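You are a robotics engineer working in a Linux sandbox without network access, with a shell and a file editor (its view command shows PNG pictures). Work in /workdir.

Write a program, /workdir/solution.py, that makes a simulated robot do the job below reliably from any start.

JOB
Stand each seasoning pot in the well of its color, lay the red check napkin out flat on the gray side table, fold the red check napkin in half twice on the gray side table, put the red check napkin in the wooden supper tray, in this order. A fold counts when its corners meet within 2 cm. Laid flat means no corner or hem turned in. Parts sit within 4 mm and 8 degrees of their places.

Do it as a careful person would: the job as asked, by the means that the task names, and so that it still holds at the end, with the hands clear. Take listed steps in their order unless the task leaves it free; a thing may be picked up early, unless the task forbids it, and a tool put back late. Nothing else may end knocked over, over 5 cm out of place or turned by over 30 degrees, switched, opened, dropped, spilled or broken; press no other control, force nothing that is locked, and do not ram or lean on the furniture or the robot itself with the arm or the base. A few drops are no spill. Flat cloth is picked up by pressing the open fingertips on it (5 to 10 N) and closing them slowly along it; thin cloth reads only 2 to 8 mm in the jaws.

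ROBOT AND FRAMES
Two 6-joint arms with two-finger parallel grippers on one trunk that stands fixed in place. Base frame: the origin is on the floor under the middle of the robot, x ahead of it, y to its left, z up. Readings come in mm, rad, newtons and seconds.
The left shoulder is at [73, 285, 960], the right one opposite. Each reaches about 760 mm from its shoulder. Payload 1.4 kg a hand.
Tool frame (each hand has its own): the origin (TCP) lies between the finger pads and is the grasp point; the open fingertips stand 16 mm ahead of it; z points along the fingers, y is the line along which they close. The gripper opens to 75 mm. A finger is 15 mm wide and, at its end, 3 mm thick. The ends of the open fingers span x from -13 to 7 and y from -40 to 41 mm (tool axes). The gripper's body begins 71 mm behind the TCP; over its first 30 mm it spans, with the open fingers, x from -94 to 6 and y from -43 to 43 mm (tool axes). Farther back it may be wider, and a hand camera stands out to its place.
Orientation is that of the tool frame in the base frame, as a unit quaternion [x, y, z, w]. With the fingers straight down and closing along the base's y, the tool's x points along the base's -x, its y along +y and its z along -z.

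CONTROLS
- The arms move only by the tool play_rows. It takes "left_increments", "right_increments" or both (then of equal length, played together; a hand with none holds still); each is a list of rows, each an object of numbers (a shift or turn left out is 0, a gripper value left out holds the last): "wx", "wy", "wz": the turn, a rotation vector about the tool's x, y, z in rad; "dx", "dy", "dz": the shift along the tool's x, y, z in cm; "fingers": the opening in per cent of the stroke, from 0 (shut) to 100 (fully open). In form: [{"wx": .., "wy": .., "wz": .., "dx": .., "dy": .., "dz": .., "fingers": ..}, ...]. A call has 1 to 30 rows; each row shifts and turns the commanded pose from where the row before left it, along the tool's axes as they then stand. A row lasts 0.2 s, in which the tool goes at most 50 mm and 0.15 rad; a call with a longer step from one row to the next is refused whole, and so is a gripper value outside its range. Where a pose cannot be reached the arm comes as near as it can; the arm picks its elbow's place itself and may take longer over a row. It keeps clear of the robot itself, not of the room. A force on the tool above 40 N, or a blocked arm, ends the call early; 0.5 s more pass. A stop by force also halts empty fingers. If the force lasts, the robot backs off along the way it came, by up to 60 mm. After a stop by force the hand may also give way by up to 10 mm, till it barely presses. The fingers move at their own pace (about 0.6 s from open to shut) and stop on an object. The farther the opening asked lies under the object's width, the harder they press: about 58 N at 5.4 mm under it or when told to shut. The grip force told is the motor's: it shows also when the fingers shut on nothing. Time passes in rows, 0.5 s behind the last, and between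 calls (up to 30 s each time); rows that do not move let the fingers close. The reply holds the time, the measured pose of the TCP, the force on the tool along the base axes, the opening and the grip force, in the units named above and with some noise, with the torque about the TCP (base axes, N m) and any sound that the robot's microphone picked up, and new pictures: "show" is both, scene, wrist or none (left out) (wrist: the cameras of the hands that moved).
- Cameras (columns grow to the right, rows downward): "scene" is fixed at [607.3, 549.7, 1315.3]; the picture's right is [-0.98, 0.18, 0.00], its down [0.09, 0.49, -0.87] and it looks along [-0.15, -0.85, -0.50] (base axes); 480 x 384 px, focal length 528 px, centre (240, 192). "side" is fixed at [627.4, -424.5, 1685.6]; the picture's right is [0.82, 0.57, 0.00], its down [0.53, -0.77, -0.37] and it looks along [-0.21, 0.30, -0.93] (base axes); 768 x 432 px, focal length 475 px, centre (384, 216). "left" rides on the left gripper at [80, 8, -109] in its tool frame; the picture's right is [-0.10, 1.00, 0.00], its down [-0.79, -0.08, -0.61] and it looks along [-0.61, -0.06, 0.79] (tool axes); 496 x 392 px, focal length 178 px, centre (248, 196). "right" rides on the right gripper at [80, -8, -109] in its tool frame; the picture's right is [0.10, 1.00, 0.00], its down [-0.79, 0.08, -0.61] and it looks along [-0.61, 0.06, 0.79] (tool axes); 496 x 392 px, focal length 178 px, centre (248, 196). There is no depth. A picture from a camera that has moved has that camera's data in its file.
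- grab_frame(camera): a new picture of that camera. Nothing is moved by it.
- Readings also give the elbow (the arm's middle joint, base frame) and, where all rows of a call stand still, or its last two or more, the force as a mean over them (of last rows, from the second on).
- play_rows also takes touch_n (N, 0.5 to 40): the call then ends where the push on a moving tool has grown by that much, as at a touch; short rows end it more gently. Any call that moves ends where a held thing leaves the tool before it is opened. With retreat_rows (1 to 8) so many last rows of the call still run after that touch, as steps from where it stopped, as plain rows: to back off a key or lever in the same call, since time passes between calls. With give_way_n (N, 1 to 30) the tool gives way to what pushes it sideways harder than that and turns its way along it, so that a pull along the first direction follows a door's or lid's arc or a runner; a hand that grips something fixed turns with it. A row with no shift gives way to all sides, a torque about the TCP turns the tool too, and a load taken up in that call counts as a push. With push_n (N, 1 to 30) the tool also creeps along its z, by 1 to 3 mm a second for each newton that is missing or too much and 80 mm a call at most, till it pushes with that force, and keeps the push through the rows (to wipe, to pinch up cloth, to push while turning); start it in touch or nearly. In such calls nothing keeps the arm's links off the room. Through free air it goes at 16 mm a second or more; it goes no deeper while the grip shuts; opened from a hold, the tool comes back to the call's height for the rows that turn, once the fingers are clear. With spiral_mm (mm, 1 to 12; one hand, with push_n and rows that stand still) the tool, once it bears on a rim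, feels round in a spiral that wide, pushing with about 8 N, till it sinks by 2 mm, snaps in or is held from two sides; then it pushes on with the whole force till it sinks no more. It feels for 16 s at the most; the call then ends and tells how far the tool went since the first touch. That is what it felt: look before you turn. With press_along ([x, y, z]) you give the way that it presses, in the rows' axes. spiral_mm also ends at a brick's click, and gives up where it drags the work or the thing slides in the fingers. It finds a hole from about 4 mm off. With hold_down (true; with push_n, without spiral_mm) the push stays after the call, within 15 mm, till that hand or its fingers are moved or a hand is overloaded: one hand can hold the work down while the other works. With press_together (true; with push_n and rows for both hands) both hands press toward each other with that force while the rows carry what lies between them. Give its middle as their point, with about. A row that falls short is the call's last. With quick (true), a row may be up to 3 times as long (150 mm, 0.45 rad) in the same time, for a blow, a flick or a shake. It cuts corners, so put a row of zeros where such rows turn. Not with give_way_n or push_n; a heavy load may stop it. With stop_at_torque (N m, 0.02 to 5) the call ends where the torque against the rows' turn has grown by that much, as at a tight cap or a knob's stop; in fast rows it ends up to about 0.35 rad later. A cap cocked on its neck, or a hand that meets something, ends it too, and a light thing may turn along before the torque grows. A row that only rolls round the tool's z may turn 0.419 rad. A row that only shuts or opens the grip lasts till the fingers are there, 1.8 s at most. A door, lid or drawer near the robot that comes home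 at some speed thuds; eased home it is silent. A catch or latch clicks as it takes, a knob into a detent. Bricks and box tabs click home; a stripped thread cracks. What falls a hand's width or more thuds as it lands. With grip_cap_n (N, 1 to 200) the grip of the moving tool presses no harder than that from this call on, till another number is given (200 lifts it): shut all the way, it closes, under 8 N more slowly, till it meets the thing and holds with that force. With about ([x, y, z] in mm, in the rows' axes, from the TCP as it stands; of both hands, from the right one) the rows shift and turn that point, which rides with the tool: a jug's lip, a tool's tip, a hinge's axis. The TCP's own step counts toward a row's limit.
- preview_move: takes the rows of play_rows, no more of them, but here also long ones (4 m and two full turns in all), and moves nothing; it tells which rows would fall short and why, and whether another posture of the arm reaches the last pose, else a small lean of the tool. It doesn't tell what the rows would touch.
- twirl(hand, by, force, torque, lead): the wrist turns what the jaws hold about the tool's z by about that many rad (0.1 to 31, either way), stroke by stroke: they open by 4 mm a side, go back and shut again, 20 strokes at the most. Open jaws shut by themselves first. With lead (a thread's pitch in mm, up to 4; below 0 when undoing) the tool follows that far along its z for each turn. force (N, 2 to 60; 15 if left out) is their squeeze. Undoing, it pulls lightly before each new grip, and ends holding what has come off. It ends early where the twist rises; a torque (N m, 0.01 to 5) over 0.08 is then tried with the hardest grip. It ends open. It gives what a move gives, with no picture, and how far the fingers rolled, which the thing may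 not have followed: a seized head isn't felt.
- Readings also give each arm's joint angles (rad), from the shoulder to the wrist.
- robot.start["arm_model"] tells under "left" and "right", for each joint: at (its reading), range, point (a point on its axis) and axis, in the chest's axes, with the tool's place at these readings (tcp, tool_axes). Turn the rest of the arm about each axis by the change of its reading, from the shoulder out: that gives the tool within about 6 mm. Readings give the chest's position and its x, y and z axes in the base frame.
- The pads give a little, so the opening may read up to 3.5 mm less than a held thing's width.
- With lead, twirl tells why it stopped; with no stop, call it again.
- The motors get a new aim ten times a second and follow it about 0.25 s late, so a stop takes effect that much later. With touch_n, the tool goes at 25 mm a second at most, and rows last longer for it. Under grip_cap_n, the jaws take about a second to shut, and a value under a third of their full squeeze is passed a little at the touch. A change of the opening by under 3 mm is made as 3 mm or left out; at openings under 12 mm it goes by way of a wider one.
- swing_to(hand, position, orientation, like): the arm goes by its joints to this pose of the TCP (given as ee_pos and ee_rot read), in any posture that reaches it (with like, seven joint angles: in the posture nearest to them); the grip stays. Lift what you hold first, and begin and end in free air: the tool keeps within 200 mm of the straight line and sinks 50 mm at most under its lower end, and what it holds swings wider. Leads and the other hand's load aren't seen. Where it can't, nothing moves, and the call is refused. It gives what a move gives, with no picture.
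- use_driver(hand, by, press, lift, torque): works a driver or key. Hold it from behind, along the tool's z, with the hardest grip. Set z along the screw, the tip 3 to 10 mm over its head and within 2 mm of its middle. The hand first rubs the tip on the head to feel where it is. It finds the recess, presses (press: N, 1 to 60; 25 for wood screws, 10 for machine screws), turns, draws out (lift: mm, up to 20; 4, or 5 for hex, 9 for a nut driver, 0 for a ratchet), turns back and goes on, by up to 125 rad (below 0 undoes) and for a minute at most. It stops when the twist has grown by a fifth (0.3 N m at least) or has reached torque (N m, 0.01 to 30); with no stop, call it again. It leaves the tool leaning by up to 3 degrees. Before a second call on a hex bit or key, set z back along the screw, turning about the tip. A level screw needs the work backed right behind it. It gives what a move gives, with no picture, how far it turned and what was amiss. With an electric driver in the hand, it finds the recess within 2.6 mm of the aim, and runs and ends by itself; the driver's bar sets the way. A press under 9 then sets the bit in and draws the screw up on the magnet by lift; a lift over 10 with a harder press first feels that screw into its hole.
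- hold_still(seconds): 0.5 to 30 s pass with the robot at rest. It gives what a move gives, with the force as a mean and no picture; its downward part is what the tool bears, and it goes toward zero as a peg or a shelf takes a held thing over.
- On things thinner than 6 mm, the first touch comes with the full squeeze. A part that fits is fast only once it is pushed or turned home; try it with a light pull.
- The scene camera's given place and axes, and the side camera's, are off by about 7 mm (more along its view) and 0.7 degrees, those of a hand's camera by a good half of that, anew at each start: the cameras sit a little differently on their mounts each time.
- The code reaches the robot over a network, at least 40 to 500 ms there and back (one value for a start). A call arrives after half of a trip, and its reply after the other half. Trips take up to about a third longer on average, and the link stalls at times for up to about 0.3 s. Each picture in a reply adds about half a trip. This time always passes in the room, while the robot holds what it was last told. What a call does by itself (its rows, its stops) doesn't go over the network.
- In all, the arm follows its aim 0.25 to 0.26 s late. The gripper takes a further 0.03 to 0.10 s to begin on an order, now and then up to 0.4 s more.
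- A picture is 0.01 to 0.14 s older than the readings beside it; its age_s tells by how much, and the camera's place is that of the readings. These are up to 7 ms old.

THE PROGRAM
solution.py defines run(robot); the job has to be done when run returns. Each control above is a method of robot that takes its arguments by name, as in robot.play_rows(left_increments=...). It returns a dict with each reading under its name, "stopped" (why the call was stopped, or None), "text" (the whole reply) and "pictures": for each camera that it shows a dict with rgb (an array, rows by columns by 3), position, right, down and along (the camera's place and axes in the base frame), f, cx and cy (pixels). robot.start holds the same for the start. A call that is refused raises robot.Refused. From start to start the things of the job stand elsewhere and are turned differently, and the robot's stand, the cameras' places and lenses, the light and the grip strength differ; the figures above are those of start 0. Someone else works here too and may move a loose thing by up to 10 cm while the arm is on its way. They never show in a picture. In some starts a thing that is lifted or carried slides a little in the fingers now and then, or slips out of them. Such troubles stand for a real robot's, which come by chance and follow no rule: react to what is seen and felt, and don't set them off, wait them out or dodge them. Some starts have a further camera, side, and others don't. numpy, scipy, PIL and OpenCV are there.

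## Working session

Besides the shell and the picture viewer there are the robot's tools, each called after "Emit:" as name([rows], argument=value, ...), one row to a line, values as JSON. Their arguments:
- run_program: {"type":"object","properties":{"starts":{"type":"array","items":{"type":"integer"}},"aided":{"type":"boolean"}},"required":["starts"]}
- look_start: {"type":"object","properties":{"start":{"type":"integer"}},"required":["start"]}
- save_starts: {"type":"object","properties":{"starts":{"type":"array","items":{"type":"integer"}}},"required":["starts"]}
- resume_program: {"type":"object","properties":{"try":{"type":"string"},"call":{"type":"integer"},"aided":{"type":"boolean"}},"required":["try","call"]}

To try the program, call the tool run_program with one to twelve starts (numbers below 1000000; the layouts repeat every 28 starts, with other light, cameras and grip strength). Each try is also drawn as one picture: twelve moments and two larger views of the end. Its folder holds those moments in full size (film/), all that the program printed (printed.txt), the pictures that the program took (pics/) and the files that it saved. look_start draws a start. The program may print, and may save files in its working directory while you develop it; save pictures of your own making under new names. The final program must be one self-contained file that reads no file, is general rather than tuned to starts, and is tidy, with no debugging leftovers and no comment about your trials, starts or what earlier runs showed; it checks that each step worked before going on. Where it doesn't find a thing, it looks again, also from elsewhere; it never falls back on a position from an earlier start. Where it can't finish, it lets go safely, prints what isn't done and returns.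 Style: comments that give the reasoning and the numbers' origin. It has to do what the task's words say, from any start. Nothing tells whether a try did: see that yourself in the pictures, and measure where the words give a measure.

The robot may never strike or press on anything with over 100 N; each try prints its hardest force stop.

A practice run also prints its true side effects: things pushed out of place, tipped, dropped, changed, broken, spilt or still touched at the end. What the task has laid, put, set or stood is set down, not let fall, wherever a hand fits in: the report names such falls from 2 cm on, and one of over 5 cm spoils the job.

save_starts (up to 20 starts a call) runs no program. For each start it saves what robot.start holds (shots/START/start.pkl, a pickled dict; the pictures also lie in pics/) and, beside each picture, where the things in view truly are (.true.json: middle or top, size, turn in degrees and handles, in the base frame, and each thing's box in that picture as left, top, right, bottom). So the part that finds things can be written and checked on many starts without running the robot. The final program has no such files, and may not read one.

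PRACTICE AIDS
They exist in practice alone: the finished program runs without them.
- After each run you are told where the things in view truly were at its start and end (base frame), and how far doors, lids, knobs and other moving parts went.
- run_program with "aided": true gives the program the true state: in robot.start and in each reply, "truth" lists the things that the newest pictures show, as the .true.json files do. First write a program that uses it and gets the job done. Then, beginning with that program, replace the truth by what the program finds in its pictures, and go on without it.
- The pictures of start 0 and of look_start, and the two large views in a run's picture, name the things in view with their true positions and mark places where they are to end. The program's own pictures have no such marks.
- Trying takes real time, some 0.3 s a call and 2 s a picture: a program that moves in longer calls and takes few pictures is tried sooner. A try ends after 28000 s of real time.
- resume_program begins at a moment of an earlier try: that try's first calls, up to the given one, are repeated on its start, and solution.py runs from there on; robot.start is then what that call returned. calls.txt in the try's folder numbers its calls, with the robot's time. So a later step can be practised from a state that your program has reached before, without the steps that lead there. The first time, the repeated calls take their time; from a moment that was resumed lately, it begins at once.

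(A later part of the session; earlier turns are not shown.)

View /workdir/v.png

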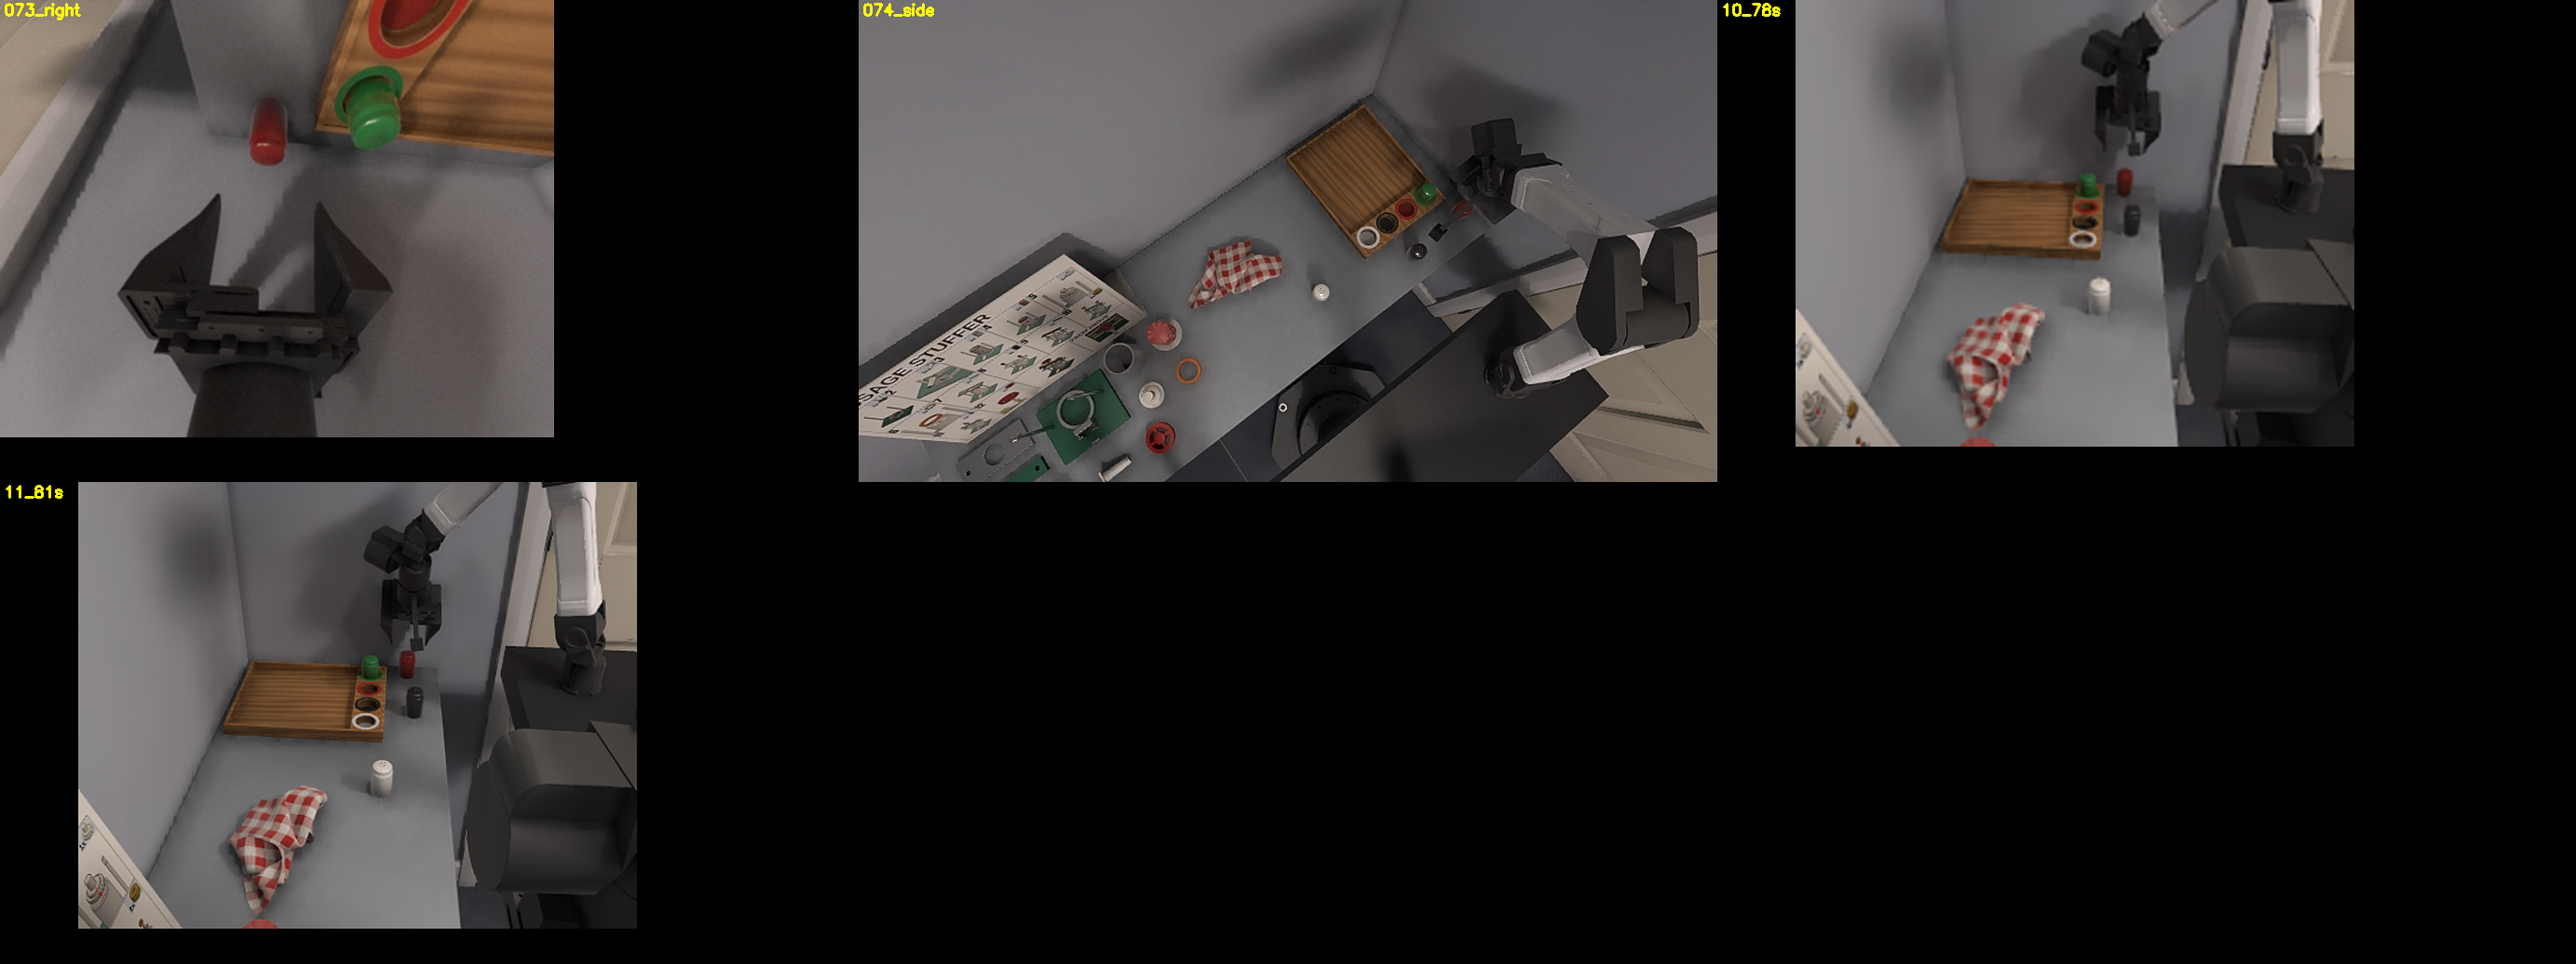

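```bash
cd /workdir && ls -la . src dev runs | head -120 && wc -l src/*.py dev/*.py
```

```text
.:
total 16160
drwxr-xr-x  9 agent agent    4096 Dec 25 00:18 .
drwxr-xr-x 22 root  root     4096 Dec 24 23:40 ..
drwxr-xr-x  2 agent agent    4096 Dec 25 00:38 cache
drwxr-xr-x  2 agent agent    4096 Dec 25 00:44 dev
-rw-r--r--  1 agent agent 2910065 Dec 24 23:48 m_scene0.png
-rw-r--r--  1 agent agent 2093759 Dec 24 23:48 m_scene1.png
-rw-r--r--  1 agent agent 3095766 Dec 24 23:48 m_side0.png
-rw-r--r--  1 agent agent 2278156 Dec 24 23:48 m_side1.png
drwxr-xr-x  2 agent agent    4096 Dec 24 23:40 pics
drwxr-xr-x 20 agent agent    4096 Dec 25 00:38 runs
drwxr-xr-x 42 agent agent    4096 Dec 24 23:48 shots
-rw-r--r--  1 agent agent   37872 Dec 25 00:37 solution.py
drwxr-xr-x  2 agent agent    4096 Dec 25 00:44 src
drwxr-xr-x  3 agent agent    4096 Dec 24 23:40 start0
-rw-r--r--  1 agent agent    1051 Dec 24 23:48 summ.py
-rw-r--r--  1 agent agent     632 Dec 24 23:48 summ2.py
-rw-r--r--  1 agent agent 1498882 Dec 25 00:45 v.png
-rw-r--r--  1 agent agent 1631033 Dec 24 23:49 v1.png
-rw-r--r--  1 agent agent 1289828 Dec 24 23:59 v2.png
-rw-r--r--  1 agent agent 1646604 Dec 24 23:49 v3.png

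dev:
total 2056
drwxr-xr-x 2 agent agent    4096 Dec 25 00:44 .
drwxr-xr-x 9 agent agent    4096 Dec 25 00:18 ..
-rw-r--r-- 1 agent agent    2739 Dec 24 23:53 base0.py
-rw-r--r-- 1 agent agent     190 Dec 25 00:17 build.py
-rw-r--r-- 1 agent agent  847482 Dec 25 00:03 calfit.pkl
-rw-r--r-- 1 agent agent    3746 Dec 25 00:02 calfit.py
-rw-r--r-- 1 agent agent    2334 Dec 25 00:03 calmodel.py
-rw-r--r-- 1 agent agent    3669 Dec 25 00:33 cloth0.py
-rw-r--r-- 1 agent agent    3590 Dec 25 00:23 devtools.py
-rw-r--r-- 1 agent agent     726 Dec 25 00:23 e1.py
-rw-r--r-- 1 agent agent     993 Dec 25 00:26 e2.py
-rw-r--r-- 1 agent agent     859 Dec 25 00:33 e3.py
-rw-r--r-- 1 agent agent    1100 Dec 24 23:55 heaps.py
-rw-r--r-- 1 agent agent    1576 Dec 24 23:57 kin.py
-rw-r--r-- 1 agent agent     842 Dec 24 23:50 kin0.py
-rw-r--r-- 1 agent agent    1662 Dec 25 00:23 lib.py
-rw-r--r-- 1 agent agent     853 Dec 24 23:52 mont.py
-rw-r--r-- 1 agent agent 1132289 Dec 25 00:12 obs.pkl
-rw-r--r-- 1 agent agent    1554 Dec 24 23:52 ov.py
-rw-r--r-- 1 agent agent    3532 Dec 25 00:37 pots0.py
-rw-r--r-- 1 agent agent    1362 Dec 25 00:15 t.py
-rw-r--r-- 1 agent agent     412 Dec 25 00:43 t10.py
-rw-r--r-- 1 agent agent    1239 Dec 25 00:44 t11.py
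-rw-r--r-- 1 agent agent    1872 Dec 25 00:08 t2.py
-rw-r--r-- 1 agent agent    1945 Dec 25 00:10 t3.py
-rw-r--r-- 1 agent agent    1874 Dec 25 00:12 t4.py
-rw-r--r-- 1 agent agent    1785 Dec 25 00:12 t5.py
-rw-r--r-- 1 agent agent    1425 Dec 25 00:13 t6.py
-rw-r--r-- 1 agent agent     928 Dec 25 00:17 t7.py
-rw-r--r-- 1 agent agent     255 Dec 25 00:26 t8.py
-rw-r--r-- 1 agent agent    1250 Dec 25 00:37 t9.py
-rw-r--r-- 1 agent agent    2828 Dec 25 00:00 vis0.py

runs:
total 80
drwxr-xr-x 20 agent agent 4096 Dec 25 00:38 .
drwxr-xr-x  9 agent agent 4096 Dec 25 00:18 ..
drwxr-xr-x  4 agent agent 4096 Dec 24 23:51 003_start0
drwxr-xr-x  4 agent agent 4096 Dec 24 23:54 004_start10
drwxr-xr-x  4 agent agent 4096 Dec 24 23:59 005_start1
drwxr-xr-x  4 agent agent 4096 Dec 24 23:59 005_start4
drwxr-xr-x  4 agent agent 4096 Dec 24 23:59 005_start7
drwxr-xr-x  4 agent agent 4096 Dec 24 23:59 005_start9
drwxr-xr-x  4 agent agent 4096 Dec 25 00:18 006_start15
drwxr-xr-x  4 agent agent 4096 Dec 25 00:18 006_start2
drwxr-xr-x  4 agent agent 4096 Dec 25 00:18 006_start6
drwxr-xr-x  4 agent agent 4096 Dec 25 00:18 006_start9
drwxr-xr-x  4 agent agent 4096 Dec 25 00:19 007_start2
drwxr-xr-x  4 agent agent 4096 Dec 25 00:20 008_start2
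drwxr-xr-x  4 agent agent 4096 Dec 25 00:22 009_start2
drwxr-xr-x  5 agent agent 4096 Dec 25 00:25 010_start2
drwxr-xr-x  5 agent agent 4096 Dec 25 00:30 011_start2
drwxr-xr-x  5 agent agent 4096 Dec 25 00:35 012_start15
drwxr-xr-x  5 agent agent 4096 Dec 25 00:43 013_start10
drwxr-xr-x  5 agent agent 4096 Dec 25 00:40 013_start27

src:
total 56
drwxr-xr-x 2 agent agent  4096 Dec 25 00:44 .
drwxr-xr-x 9 agent agent  4096 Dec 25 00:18 ..
-rw-r--r-- 1 agent agent  5192 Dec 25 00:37 10_geometry.py
-rw-r--r-- 1 agent agent  5105 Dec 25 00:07 20_view.py
-rw-r--r-- 1 agent agent 11457 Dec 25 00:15 30_calib.py
-rw-r--r-- 1 agent agent  8996 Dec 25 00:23 40_rig.py
-rw-r--r-- 1 agent agent  5229 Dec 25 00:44 50_potsight.py
  136 src/10_geometry.py
  101 src/20_view.py
  221 src/30_calib.py
  170 src/40_rig.py
   99 src/50_potsight.py
   52 dev/base0.py
    3 dev/build.py
   61 dev/calfit.py
   43 dev/calmodel.py
   65 dev/cloth0.py
   62 dev/devtools.py
   14 dev/e1.py
   15 dev/e2.py
   15 dev/e3.py
   23 dev/heaps.py
   31 dev/kin.py
   20 dev/kin0.py
   28 dev/lib.py
   15 dev/mont.py
   27 dev/ov.py
   61 dev/pots0.py
   21 dev/t.py
    5 dev/t10.py
   23 dev/t11.py
   28 dev/t2.py
   34 dev/t3.py
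   28 dev/t4.py
   28 dev/t5.py
   19 dev/t6.py
   13 dev/t7.py
    4 dev/t8.py
   22 dev/t9.py
   49 dev/vis0.py
 1536 total
```

```bash
cd /workdir && cat src/10_geometry.py src/20_view.py
```

```text
import cv2
import numpy as np
from scipy.spatial.transform import Rotation

# ---------------------------------------------------------------- dimensions
# All lengths are in mm. The sizes of the things were measured once, in pictures of them.
TABLE_Z = 740.0
TRAY_HALF = np.array([144.0, 114.0])   # outside; the wells are at the -x end
TRAY_RIM_Z, TRAY_FLOOR_Z, RING_Z = 764.0, 745.0, 762.0
RING_RADIUS = 24.5
WELLS = np.array([[-111.2, (k - 1.5) * 54.33, RING_Z] for k in range(4)])
POT_RADIUS, POT_HEIGHT = 17.0, 57.0
# The tray stands in a corner of the room. In its frame: the wall behind it (x), the wall to its
# right (y), and boxes round other people's things and their leaning card on the table's left.
WALLS = (164.0, -170.0)
NEIGHBOURS = np.array([[[-250, 513, 0], [160, 1100, 760]], [[-60, 513, 0], [160, 1100, 830]],
                       [[50, 513, 0], [160, 1100, 1100]]], float)

# The arms, from robot.start["arm_model"]; its third joint is fixed and is left out.
SIDE = {"left": 1, "right": -1}
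JOINT_MIN = np.array([-2.58, -1.535, 0.45, -1.535, 0.035, -2.059])   # 0.45: elbow nearly straight
JOINT_MAX = np.array([2.58, 2.059, 3.054, 1.535, 3.106, 2.059])
UPPER_ARM, FOREARM, WRIST_LINK = 264.0, np.array([245.0, 0, 60]), 74.0
WRIST_TO_TCP = np.array([-44.0, 0, -166.3])
DOWN = np.diag([-1.0, 1, -1])          # fingers straight down, closing along y
UP = np.array([0.0, 0, 1])


class Trouble(Exception):
    """A step cannot be done as planned."""


# ------------------------------------------------------------------ geometry
def rot(v):
    return cv2.Rodrigues(np.asarray(v, float))[0]


def rotvec(R):
    return Rotation.from_matrix(R).as_rotvec()


def rot_x(a):
    return rot([a, 0, 0])


def rot_y(a):
    return rot([0, a, 0])


def rot_z(a):
    return rot([0, 0, a])


def unit(v):
    v = np.asarray(v, float)
    return v / (np.linalg.norm(v, axis=-1, keepdims=True) + 1e-9)


def ramp(x, zero, one):
    return np.clip((x - zero) / (one - zero), 0, 1)


def at(xy, z):
    return np.array([xy[0], xy[1], z], float)


def aim(heading, lean=0.0):
    """Tool orientation with a level closing line: the fingers lean from straight down
    towards `heading` (both in degrees), and the camera is on the side they lean away from."""
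    return rot_z(np.radians(heading)) @ rot_y(-np.radians(lean)) @ DOWN


def arm_base(hand):
    return np.array([60.0, 300.0 * SIDE[hand], 960.0])


def forward(hand, q):
    """TCP position and orientation, and the places of shoulder, elbow and the two wrist joints."""
    s = -SIDE[hand]
    R = rot_z(s * q[0])
    joints = [arm_base(hand) + 20 * R[:, 0]]
    for turn, link in ((q[1], UPPER_ARM * UP), (q[2] - np.pi / 2, FOREARM),
                       (q[3] - np.pi / 2, -WRIST_LINK * UP)):
        R = R @ rot_y(turn)
        joints.append(joints[-1] + R @ link)
    R = R @ rot_x(-s * (q[4] - np.pi / 2)) @ rot_z(-s * q[5])
    return joints[-1] + R @ WRIST_TO_TCP, R @ DOWN, np.array(joints)


def inverse(hand, p, R):
    """Joint angles of the elbow-up posture, or None where the arm is too short."""
    s = -SIDE[hand]
    M = R @ DOWN
    wrist = p - M @ WRIST_TO_TCP - arm_base(hand)
    heading = np.arctan2(wrist[1], wrist[0])
    N = rot_z(-heading) @ M
    pitch = np.arctan2(N[0, 2], N[2, 2])
    r = np.hypot(wrist[0], wrist[1]) - 20 + WRIST_LINK * np.sin(pitch)
    z = wrist[2] + WRIST_LINK * np.cos(pitch)
    a, b, c = UPPER_ARM, np.linalg.norm(FOREARM), np.hypot(r, z)
    if not 50 < c < a + b:
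        return None
    shoulder = np.arctan2(r, z) - np.arccos((a * a + c * c - b * b) / (2 * a * c))
    elbow = np.arccos((c * c - a * a - b * b) / (2 * a * b)) + np.arctan2(FOREARM[2], FOREARM[0])
    return np.array([s * heading, shoulder, elbow, pitch - shoulder - elbow + np.pi,
                     np.pi / 2 + s * np.arcsin(np.clip(N[1, 2], -1, 1)),
                     -s * np.arctan2(N[1, 0], N[1, 1])])


HOME_JOINTS = inverse("right", np.array([290.0, -285, 980]), DOWN)


def between(a, b, t):
    """The pose at fraction t of the straight way from pose a to pose b."""
    return a[0] + t * (b[0] - a[0]), a[1] @ rot(t * rotvec(a[1].T @ b[1]))


def finger_hull(sign, opening):
    """Corners of one wedge-shaped finger in the tool frame."""
    half = opening / 2
    return np.array([[7, half, 16], [7, half + 3, 16], [-13, half, 16], [-13, half + 3, 16],
                     [7, half, -65], [7, half + 29, -58], [-94, half, -71],
                     [-94, half + 7, -71]]) * [1, sign, 1]


HAND_BODY = np.array([[x, y, z] for x, z in ((-94, -68), (8, -68), (0, -130)) for y in (-56, 56)], float)


def hand_points(hand, opening):
    """Points that outline the hand: along the fingers' edges, the body, the camera and the wrist."""
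    t = np.linspace(0, 1, 6)[:, None, None]
    fingers = [(hull[:4] + t * (hull[4:] - hull[:4])).reshape(-1, 3)
               for hull in (finger_hull(1, opening), finger_hull(-1, opening))]
    camera = np.array([[x, y + 8 * SIDE[hand], z] for x, z in ((70, -85), (108, -110), (85, -150)) for y in (-25, 25)])
    wrist = np.array([[x, y, -190] for x in (-85, 0) for y in (-45, 45)])
    return np.vstack(fingers + [HAND_BODY, camera, wrist])


# ------------------------------------------------------------------ pictures
def sample(image, uv):
    """Bilinear look-up at picture points of any shape; zero outside the picture."""
    flat = np.clip(np.asarray(uv, np.float32).reshape(-1, 2) - 0.5, -1e4, 1e4)
    padded = np.zeros((-(-max(len(flat), 1) // 1000) * 1000, 2), np.float32)
    padded[:len(flat)] = flat
    values = cv2.remap(image, padded.reshape(-1, 1000, 2), None, cv2.INTER_LINEAR)
    return values.reshape((-1,) + image.shape[2:])[:len(flat)].reshape(np.shape(uv)[:-1] + image.shape[2:])


def project(camera, points):
    p, R, f, centre = camera
    d = (np.asarray(points, float) - p) @ R
    return centre + f * d[..., :2] / np.maximum(d[..., 2:], 1e-3)


def chroma(image):
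    """log(R/G) and log(G/B): colour that does not depend on how brightly a thing is lit."""
    log = np.log(np.maximum(image, 1))
    return log[..., 0] - log[..., 1], log[..., 1] - log[..., 2]


class View:
    """One picture, white-balanced, with the readings that belong to it."""

    def __init__(self, name, picture, reading):
        self.name = name
        image = picture["rgb"].astype(np.float32) + 4
        u, v = chroma(image)
        # The table and the walls are gray and fill most of every picture.
        gray = (abs(u) < 0.25) & (abs(v) < 0.25) & (image[..., 1] > 55)
        if gray.sum() > 500:
            image *= np.exp([-np.median(u[gray]), 0, np.median(v[gray])]).astype(np.float32)
        self.image = image
        u, v = chroma(cv2.GaussianBlur(image, (0, 0), 0.7))
        # The tray's wood has u about 0.4 and v about 0.6; red things have v near 0.
        self.wood = (ramp(v, 0.22, 0.36) * ramp(u, 0.08, 0.2) * ramp(u - v, 0.3, 0.12)).astype(np.float32)
        axes = np.array([picture["right"], picture["down"], picture["along"]], float).T
        self.told = (np.array(picture["position"], float), Rotation.from_matrix(axes).as_matrix(),
                     picture["f"], np.array([picture["cx"], picture["cy"]]))
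        self.camera = self.told
        self.free = np.ones(image.shape[:2], np.float32)
        if name in SIDE:
            self.joints = np.delete(reading[name + "_joint angles"], 2)
            self.read = read_pose(reading, name)
            self.tool = self.read
            self.opening = reading[name + "_gripper_width"]

    def project(self, points):
        return project(self.camera, points)

    def on_plane(self, uv, z):
        p, R, f, centre = self.camera
        uv = (np.asarray(uv, float) - centre) / f
        ray = np.concatenate([uv, np.ones(uv.shape[:-1] + (1,))], -1) @ R.T
        return p + ray * (z - p[2]) / np.minimum(ray[..., 2:], -1e-3)

    def hide(self, points, margin=3):
        """Mark the outline of a convex body as not to be looked at."""
        p, R = self.camera[:2]
        if np.all((points - p) @ R[:, 2] > 5):
            hull = cv2.convexHull(np.clip(self.project(points), -5e3, 5e3).astype(np.int32))
            cv2.fillConvexPoly(self.free, hull, 0)
            cv2.polylines(self.free, [hull], True, 0, 2 * margin)

    def hide_hand(self, tool, opening, margin=3):
        p, R = tool
        for part in (finger_hull(1, opening), finger_hull(-1, opening), HAND_BODY):
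            self.hide(p + part @ R.T, margin)

    def normals(self, points, tangents, inward):
        """Where edge points show, and the edges' normals in the picture, on the side of `inward`."""
        uv = self.project(points)
        t = unit(self.project(points + tangents) - uv)
        n = np.c_[-t[:, 1], t[:, 0]]
        return uv, n * np.sign(((self.project(points + inward) - uv) * n).sum(1))[:, None]

    def edges(self, inside, uv, n, reach):
        """Search along normals for the step from a region (`inside`, 0 to 1, behind the normal)
        to anything else. Returns the sub-pixel places and which were found."""
        s = np.arange(-reach - 2, reach + 2.01, 0.5)
        line = uv[:, None] + s[None, :, None] * n[:, None]
        colour, region, free = sample(self.image, line), sample(inside, line), sample(self.free, line) > 0.99
        i = np.arange(4, len(s) - 4)
        step = np.linalg.norm(colour[:, i + 1] - colour[:, i - 1], axis=2) / (colour[:, i].mean(2) + 20)
        score = (step * np.maximum(region[:, i - 4], region[:, i - 3])
                 * (1 - np.minimum(region[:, i + 4], region[:, i + 3]))
                 * free[:, i - 4] * free[:, i + 4] * np.exp(-0.5 * (s[i] / reach) ** 2))
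        k = i[score.argmax(1)]
        # The edge lies where the colour has gone half of the way from one side to the other.
        piece = colour[np.arange(len(uv))[:, None], k[:, None] + np.arange(-3, 4)]
        change = piece[:, -1] - piece[:, 0]
        gone = ((piece - piece[:, :1]) * change[:, None]).sum(2) / ((change ** 2).sum(1)[:, None] + 1e-6)
        offset = s[k] + 1.25 - 0.5 * np.clip(gone[:, 1:-1], 0, 1).sum(1)
        return uv + offset[:, None] * n, score.max(1) > 0.04


def read_pose(reading, hand):
    return np.array(reading[hand + "_ee_pos"], float), Rotation.from_quat(reading[hand + "_ee_rot"]).as_matrix()
```

```bash
cd /workdir && cat src/30_calib.py
```

```text
# ---------------------------------------------------------- self-calibration
def place(frame, points):
    """Points of a frame on the table (x, y, turn) in the base frame."""
    return np.asarray(points, float) @ rot_z(frame[2]).T + [frame[0], frame[1], 0]


def gravity_moments(hand, q):
    """Rough moments (N m) of the arm's weight on shoulder, elbow and wrist, less their mid values."""
    p, R, joints = forward(hand, q)
    out = unit(np.r_[joints[0, :2] - arm_base(hand)[:2], 0])
    weights = np.array([joints[:2].mean(0), joints[1:3].mean(0), joints[2], p + R @ [-40, 0, -130]]) @ out
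    newtons = np.array([12.0, 10, 4, 11])
    return np.array([newtons[k:] @ (weights[k:] - joints[j] @ out) for j, k in ((0, 0), (1, 1), (2, 3))]) / 1e3 - [9, 5, 0]


def tray_outline(eye):
    """Edges between wood and anything else as seen from `eye`, all in the tray's frame:
    points, tangents, and the direction away from the wood. The four rings come first."""
    a = np.linspace(0, 2 * np.pi, 28, endpoint=False)
    out = np.c_[np.cos(a), np.sin(a), 0 * a]
    parts = [(well + RING_RADIUS * out, np.cross(UP, out), -out) for well in WELLS]
    for axis in (0, 1):
        for sign in (-1, 1):
            n, t = sign * np.eye(3)[axis], np.eye(3)[1 - axis]
            # A wall that faces the camera shows its foot against the table, any other its rim.
            z = TABLE_Z if eye @ n > TRAY_HALF[axis] else TRAY_RIM_Z
            s = np.linspace(-1, 1, 24)[:, None] * (TRAY_HALF[1 - axis] - 4)
            parts.append((n * TRAY_HALF[axis] + s * t + z * UP, np.tile(t, (24, 1)), np.tile(n, (24, 1))))
    return [np.vstack(x) for x in zip(*parts)]


def tray_template(step):
    """Grid points in the tray's frame, weighted +1 where wood should be and less than 0 around."""
    grid = np.mgrid[-176:177:step, -144:145:step].reshape(2, -1).T.astype(float)
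    in_ring = np.linalg.norm(grid[:, None] - WELLS[:, :2], axis=2).min(1) < RING_RADIUS
    weight = np.where((abs(grid) < TRAY_HALF).all(1), np.where(in_ring, -0.3, 1), -1)
    return np.c_[grid, np.full(len(grid), 757.0)], weight


class Calibration:
    """An iterated Kalman filter for what the readings do not tell.

    The wrists are off by degrees, through fixed offsets of the joints and through sag, so the
    hands stray from their readings the more they leave their home posture. Every picture of
    the tray, whose shape is known, refines those errors, the cameras' mounts and the tray's
    place together. Pictures of the fingertips tie each camera to its hand.
    """

    # Spreads before any picture. An arm has 6 joint offsets (rad), 3 sags (rad per N m), its
    # camera's turn (rad) and shift (mm) on the mount, and shifts of its base and tool (mm).
    ARM = ([0.008] * 3 + [0.05, 0.04, 0.05] + [0.001, 0.002, 0.005]
           + [0.007] * 3 + [4] * 3 + [3] * 3 + [2, 1, 3])
    FIXED = [0.012] * 3 + [8] * 3
    TRAY = [25, 25, 0.05]
    PLAY = np.radians([0.15, 0.15, 0.15, 0.25, 0.25, 0.25])   # of the joints, anew in each picture

    def __init__(self, tray, cameras):
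        self.slots, spread = {}, list(self.TRAY)
        for name in cameras:
            part = self.ARM if name in SIDE else self.FIXED
            self.slots[name] = np.arange(len(spread), len(spread) + len(part))
            spread += part
        self.spread = np.array(spread)
        self.state = np.r_[tray, np.zeros(len(spread) - 3)]
        self.cov = np.eye(len(spread))   # in units of self.spread

    @property
    def tray(self):
        return self.state[:3]

    def joint_error(self, hand, q, state=None):
        x = (self.state if state is None else state)[self.slots[hand]]
        return x[:6] + np.r_[0, x[6:9] * gravity_moments(hand, q), 0, 0]

    def shift(self, hand, R, state=None):
        """What is left of the TCP's error after the joints' share, which counts from home."""
        x = (self.state if state is None else state)[self.slots[hand]]
        strayed = forward(hand, HOME_JOINTS + x[:6])[0] - forward(hand, HOME_JOINTS)[0]
        return x[15:18] + R @ x[18:21] - strayed

    def true_tool(self, hand, q, read, state=None, play=0.0):
        p0, R0, _ = forward(hand, q)
        p1, R1, _ = forward(hand, q + self.joint_error(hand, q, state) + play)
        return read[0] + p1 - p0 + self.shift(hand, R1, state), R1 @ R0.T @ read[1]

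    def read_joints(self, hand, pose):
        """The joint readings at which the hand truly has this pose, or None."""
        q = inverse(hand, pose[0] - self.shift(hand, pose[1]), pose[1])
        return None if q is None else q - self.joint_error(hand, q)

    def pose_view(self, view, state=None, play=0.0):
        state = self.state if state is None else state
        x = state[self.slots[view.name]]
        p, R, f, centre = view.told
        if view.name in SIDE:
            view.tool = tp, tR = self.true_tool(view.name, view.joints, view.read, state, play)
            rp, rR = view.read
            view.camera = (tp + tR @ (rR.T @ (p - rp) + x[12:15]), tR @ rot(x[9:12]) @ rR.T @ R, f, centre)
        else:
            view.camera = (p + x[3:], rot(x[:3]) @ R, f, centre)

    def _solve(self, name, residual, noise, guess, robust=np.inf):
        """Gauss-Newton steps on state and joint play (both in units of their spreads, counted
        from the present state). Returns them, their covariance and the last residuals."""
        n = len(self.state)
        prior = np.eye(n + 6)
        prior[:n, :n] = np.linalg.inv(self.cov)
        active = np.r_[0:3, self.slots[name], n:n + 6 * (name in SIDE)]

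        def evaluate(y):
            return residual(self.state + y[:n] * self.spread, y[n:] * self.PLAY)

        y = guess.copy()
        for _ in range(2):
            r = evaluate(y)
            J = np.zeros((len(r), n + 6))
            for i in active:
                J[:, i] = (evaluate(y + 1e-3 * np.eye(n + 6)[i]) - r) * 1e3
            w = 1 / (1 + (r / robust) ** 2) / noise ** 2
            info = J.T @ (J * w[:, None]) + prior
            y -= np.linalg.solve(info, J.T @ (w * r) + prior @ y)
        return y, np.linalg.inv(info)[:n, :n], evaluate(y)

    def _accept(self, y, cov):
        self.state = self.state + y[:len(self.state)] * self.spread
        self.cov = cov

    def observe(self, name, residual, noise):
        """Take in a direct measurement; `residual` is a function of state and joint play."""
        self._accept(*self._solve(name, residual, noise, np.zeros(len(self.state) + 6))[:2])

    def see_fingertips(self, views):
        """The fingers stay put in a hand's pictures while the background changes, so the brightest
        of several pictures shows their dark tips crisply."""
        view = views[-1]
        bright = np.max([v.image.mean(2) for v in views], axis=0)
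        tips = np.array([[5.8, y, 15.5] for y in (-39.0, 39.0)])
        found = []
        for u, v in project(view.told, view.read[0] + tips @ view.read[1].T).astype(int):
            patch = cv2.resize(bright[v - 16:v + 24, u - 20:u + 20], None, fx=4, fy=4)
            dark = patch < (np.percentile(patch[-30:], 15) + np.median(patch[:30])) / 2
            _, labels, stats, _ = cv2.connectedComponentsWithStats(dark.astype(np.uint8))
            rows, cols = np.nonzero(labels == 1 + stats[1:, 4].argmax())
            found.append([u - 20 + (cols[rows < rows.min() + 6].mean() + 0.5) / 4, v - 16 + rows.min() / 4])

        def residual(state, play):
            self.pose_view(view, state)
            return (view.project(view.tool[0] + tips @ view.tool[1].T) - found).ravel()

        if abs(residual(self.state, 0)).max() < 15:
            self.observe(view.name, residual, 0.5)

    def _coarse_turn(self, view):
        """The turn of the camera that lays the tray's shape best on the wood in the picture."""
        points, weight = tray_template(8)
        points = place(self.tray, points)
        wood = cv2.GaussianBlur(view.wood, (0, 0), 1.5) * view.free
        p, R, f, centre = view.camera
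        turns = np.radians(np.mgrid[-9:9.1:1.5, -9:9.1:1.5, -6:6.1:3].reshape(3, -1).T)
        score = [sample(wood, project((p, R @ rot(t), f, centre), points)) @ weight - 1500 * t @ t for t in turns]
        return R @ rot(turns[np.argmax(score)])

    def see_tray(self, view, rough=False):
        """Fit the tray's outline and rings. On success the filter and view.camera are refined."""
        n = len(self.state)
        y, tray = np.zeros(n + 6), self.tray
        self.pose_view(view)
        if rough:
            view.camera = (view.camera[0], self._coarse_turn(view)) + view.camera[2:]
        for reach in (10, 6, 3, 2) if rough else (5, 3, 2):
            eye = rot_z(-tray[2]) @ (view.camera[0] - at(tray, 0))
            points, tangents, outward = tray_outline(eye)
            turn = rot_z(tray[2]).T
            uv, normal = view.normals(place(tray, points), tangents @ turn, outward @ turn)
            edge, found = view.edges(view.wood, uv, normal, reach)
            # A search that is wider than a ring would catch the wrong side of it.
            ring_size = np.ptp(uv[:112].reshape(4, 28, 2), axis=1).min(1).repeat(28)
            found[:112] &= ring_size > 4 * reach
            # Wood is grainy and shaded towards its edges, which makes it look a little smaller.
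            edge += np.repeat([0.15, 0.55, 0.45], [84, 28, 96])[:, None] * normal
            if found.sum() < 30:
                self.pose_view(view)
                return False

            def residual(state, play):
                self.pose_view(view, state, play)
                return ((view.project(place(state, points[found])) - edge[found]) * normal[found]).sum(1)

            # Errors of neighbouring edge points go together, so each counts for little.
            y, cov, r = self._solve(view.name, residual, 0.75 * reach, y, 0.3 * reach if reach < 10 else 30)
            tray = self.tray + y[:3] * self.spread[:3]
        visible = sample(view.free, uv) > 0.99
        visible[:112] &= ring_size > 4 * reach
        surprise = y[:n] @ np.linalg.solve(self.cov, y[:n]) + y[n:] @ y[n:]
        view.stats = (int(found.sum()), int(visible.sum()), int((abs(r) < 1).sum()), round(float(np.median(abs(r))), 2), round(surprise))
        if (abs(r) < 1).sum() < 0.55 * visible.sum() or surprise > 60:
            self.pose_view(view)
            return False
        self._accept(y, cov)
        return True


def find_tray(views):
    """The tray's rough place (x, y, turn), from the wood that all pictures show on the table's level."""
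    step = 8
    grid = np.stack(np.mgrid[0:1000:step, -1000:1000:step], -1)
    points = np.concatenate([grid, np.full(grid.shape[:2] + (1,), 757)], -1)
    # The fixed cameras know their places better than the hands do.
    wood = sum(sample(v.wood, v.project(points)) * (0.3 if v.name in SIDE else 1) for v in views)
    weight = tray_template(step)[1].reshape(45, 37).astype(np.float32)
    best = (0, None)
    for turn in range(-20, 21, 4):
        kernel = cv2.warpAffine(np.pad(weight, 8), cv2.getRotationMatrix2D((26, 30), turn, 1), (53, 61))
        score = cv2.filter2D(wood.astype(np.float32), -1, kernel, borderType=cv2.BORDER_CONSTANT)
        i = np.unravel_index(score.argmax(), score.shape)
        if score[i] > best[0]:
            best = (score[i], np.r_[grid[i], np.radians(turn)])
    # A third of the tray's 1000 grid points must have shown wood.
    return best[1] if best[0] > 300 else None
```

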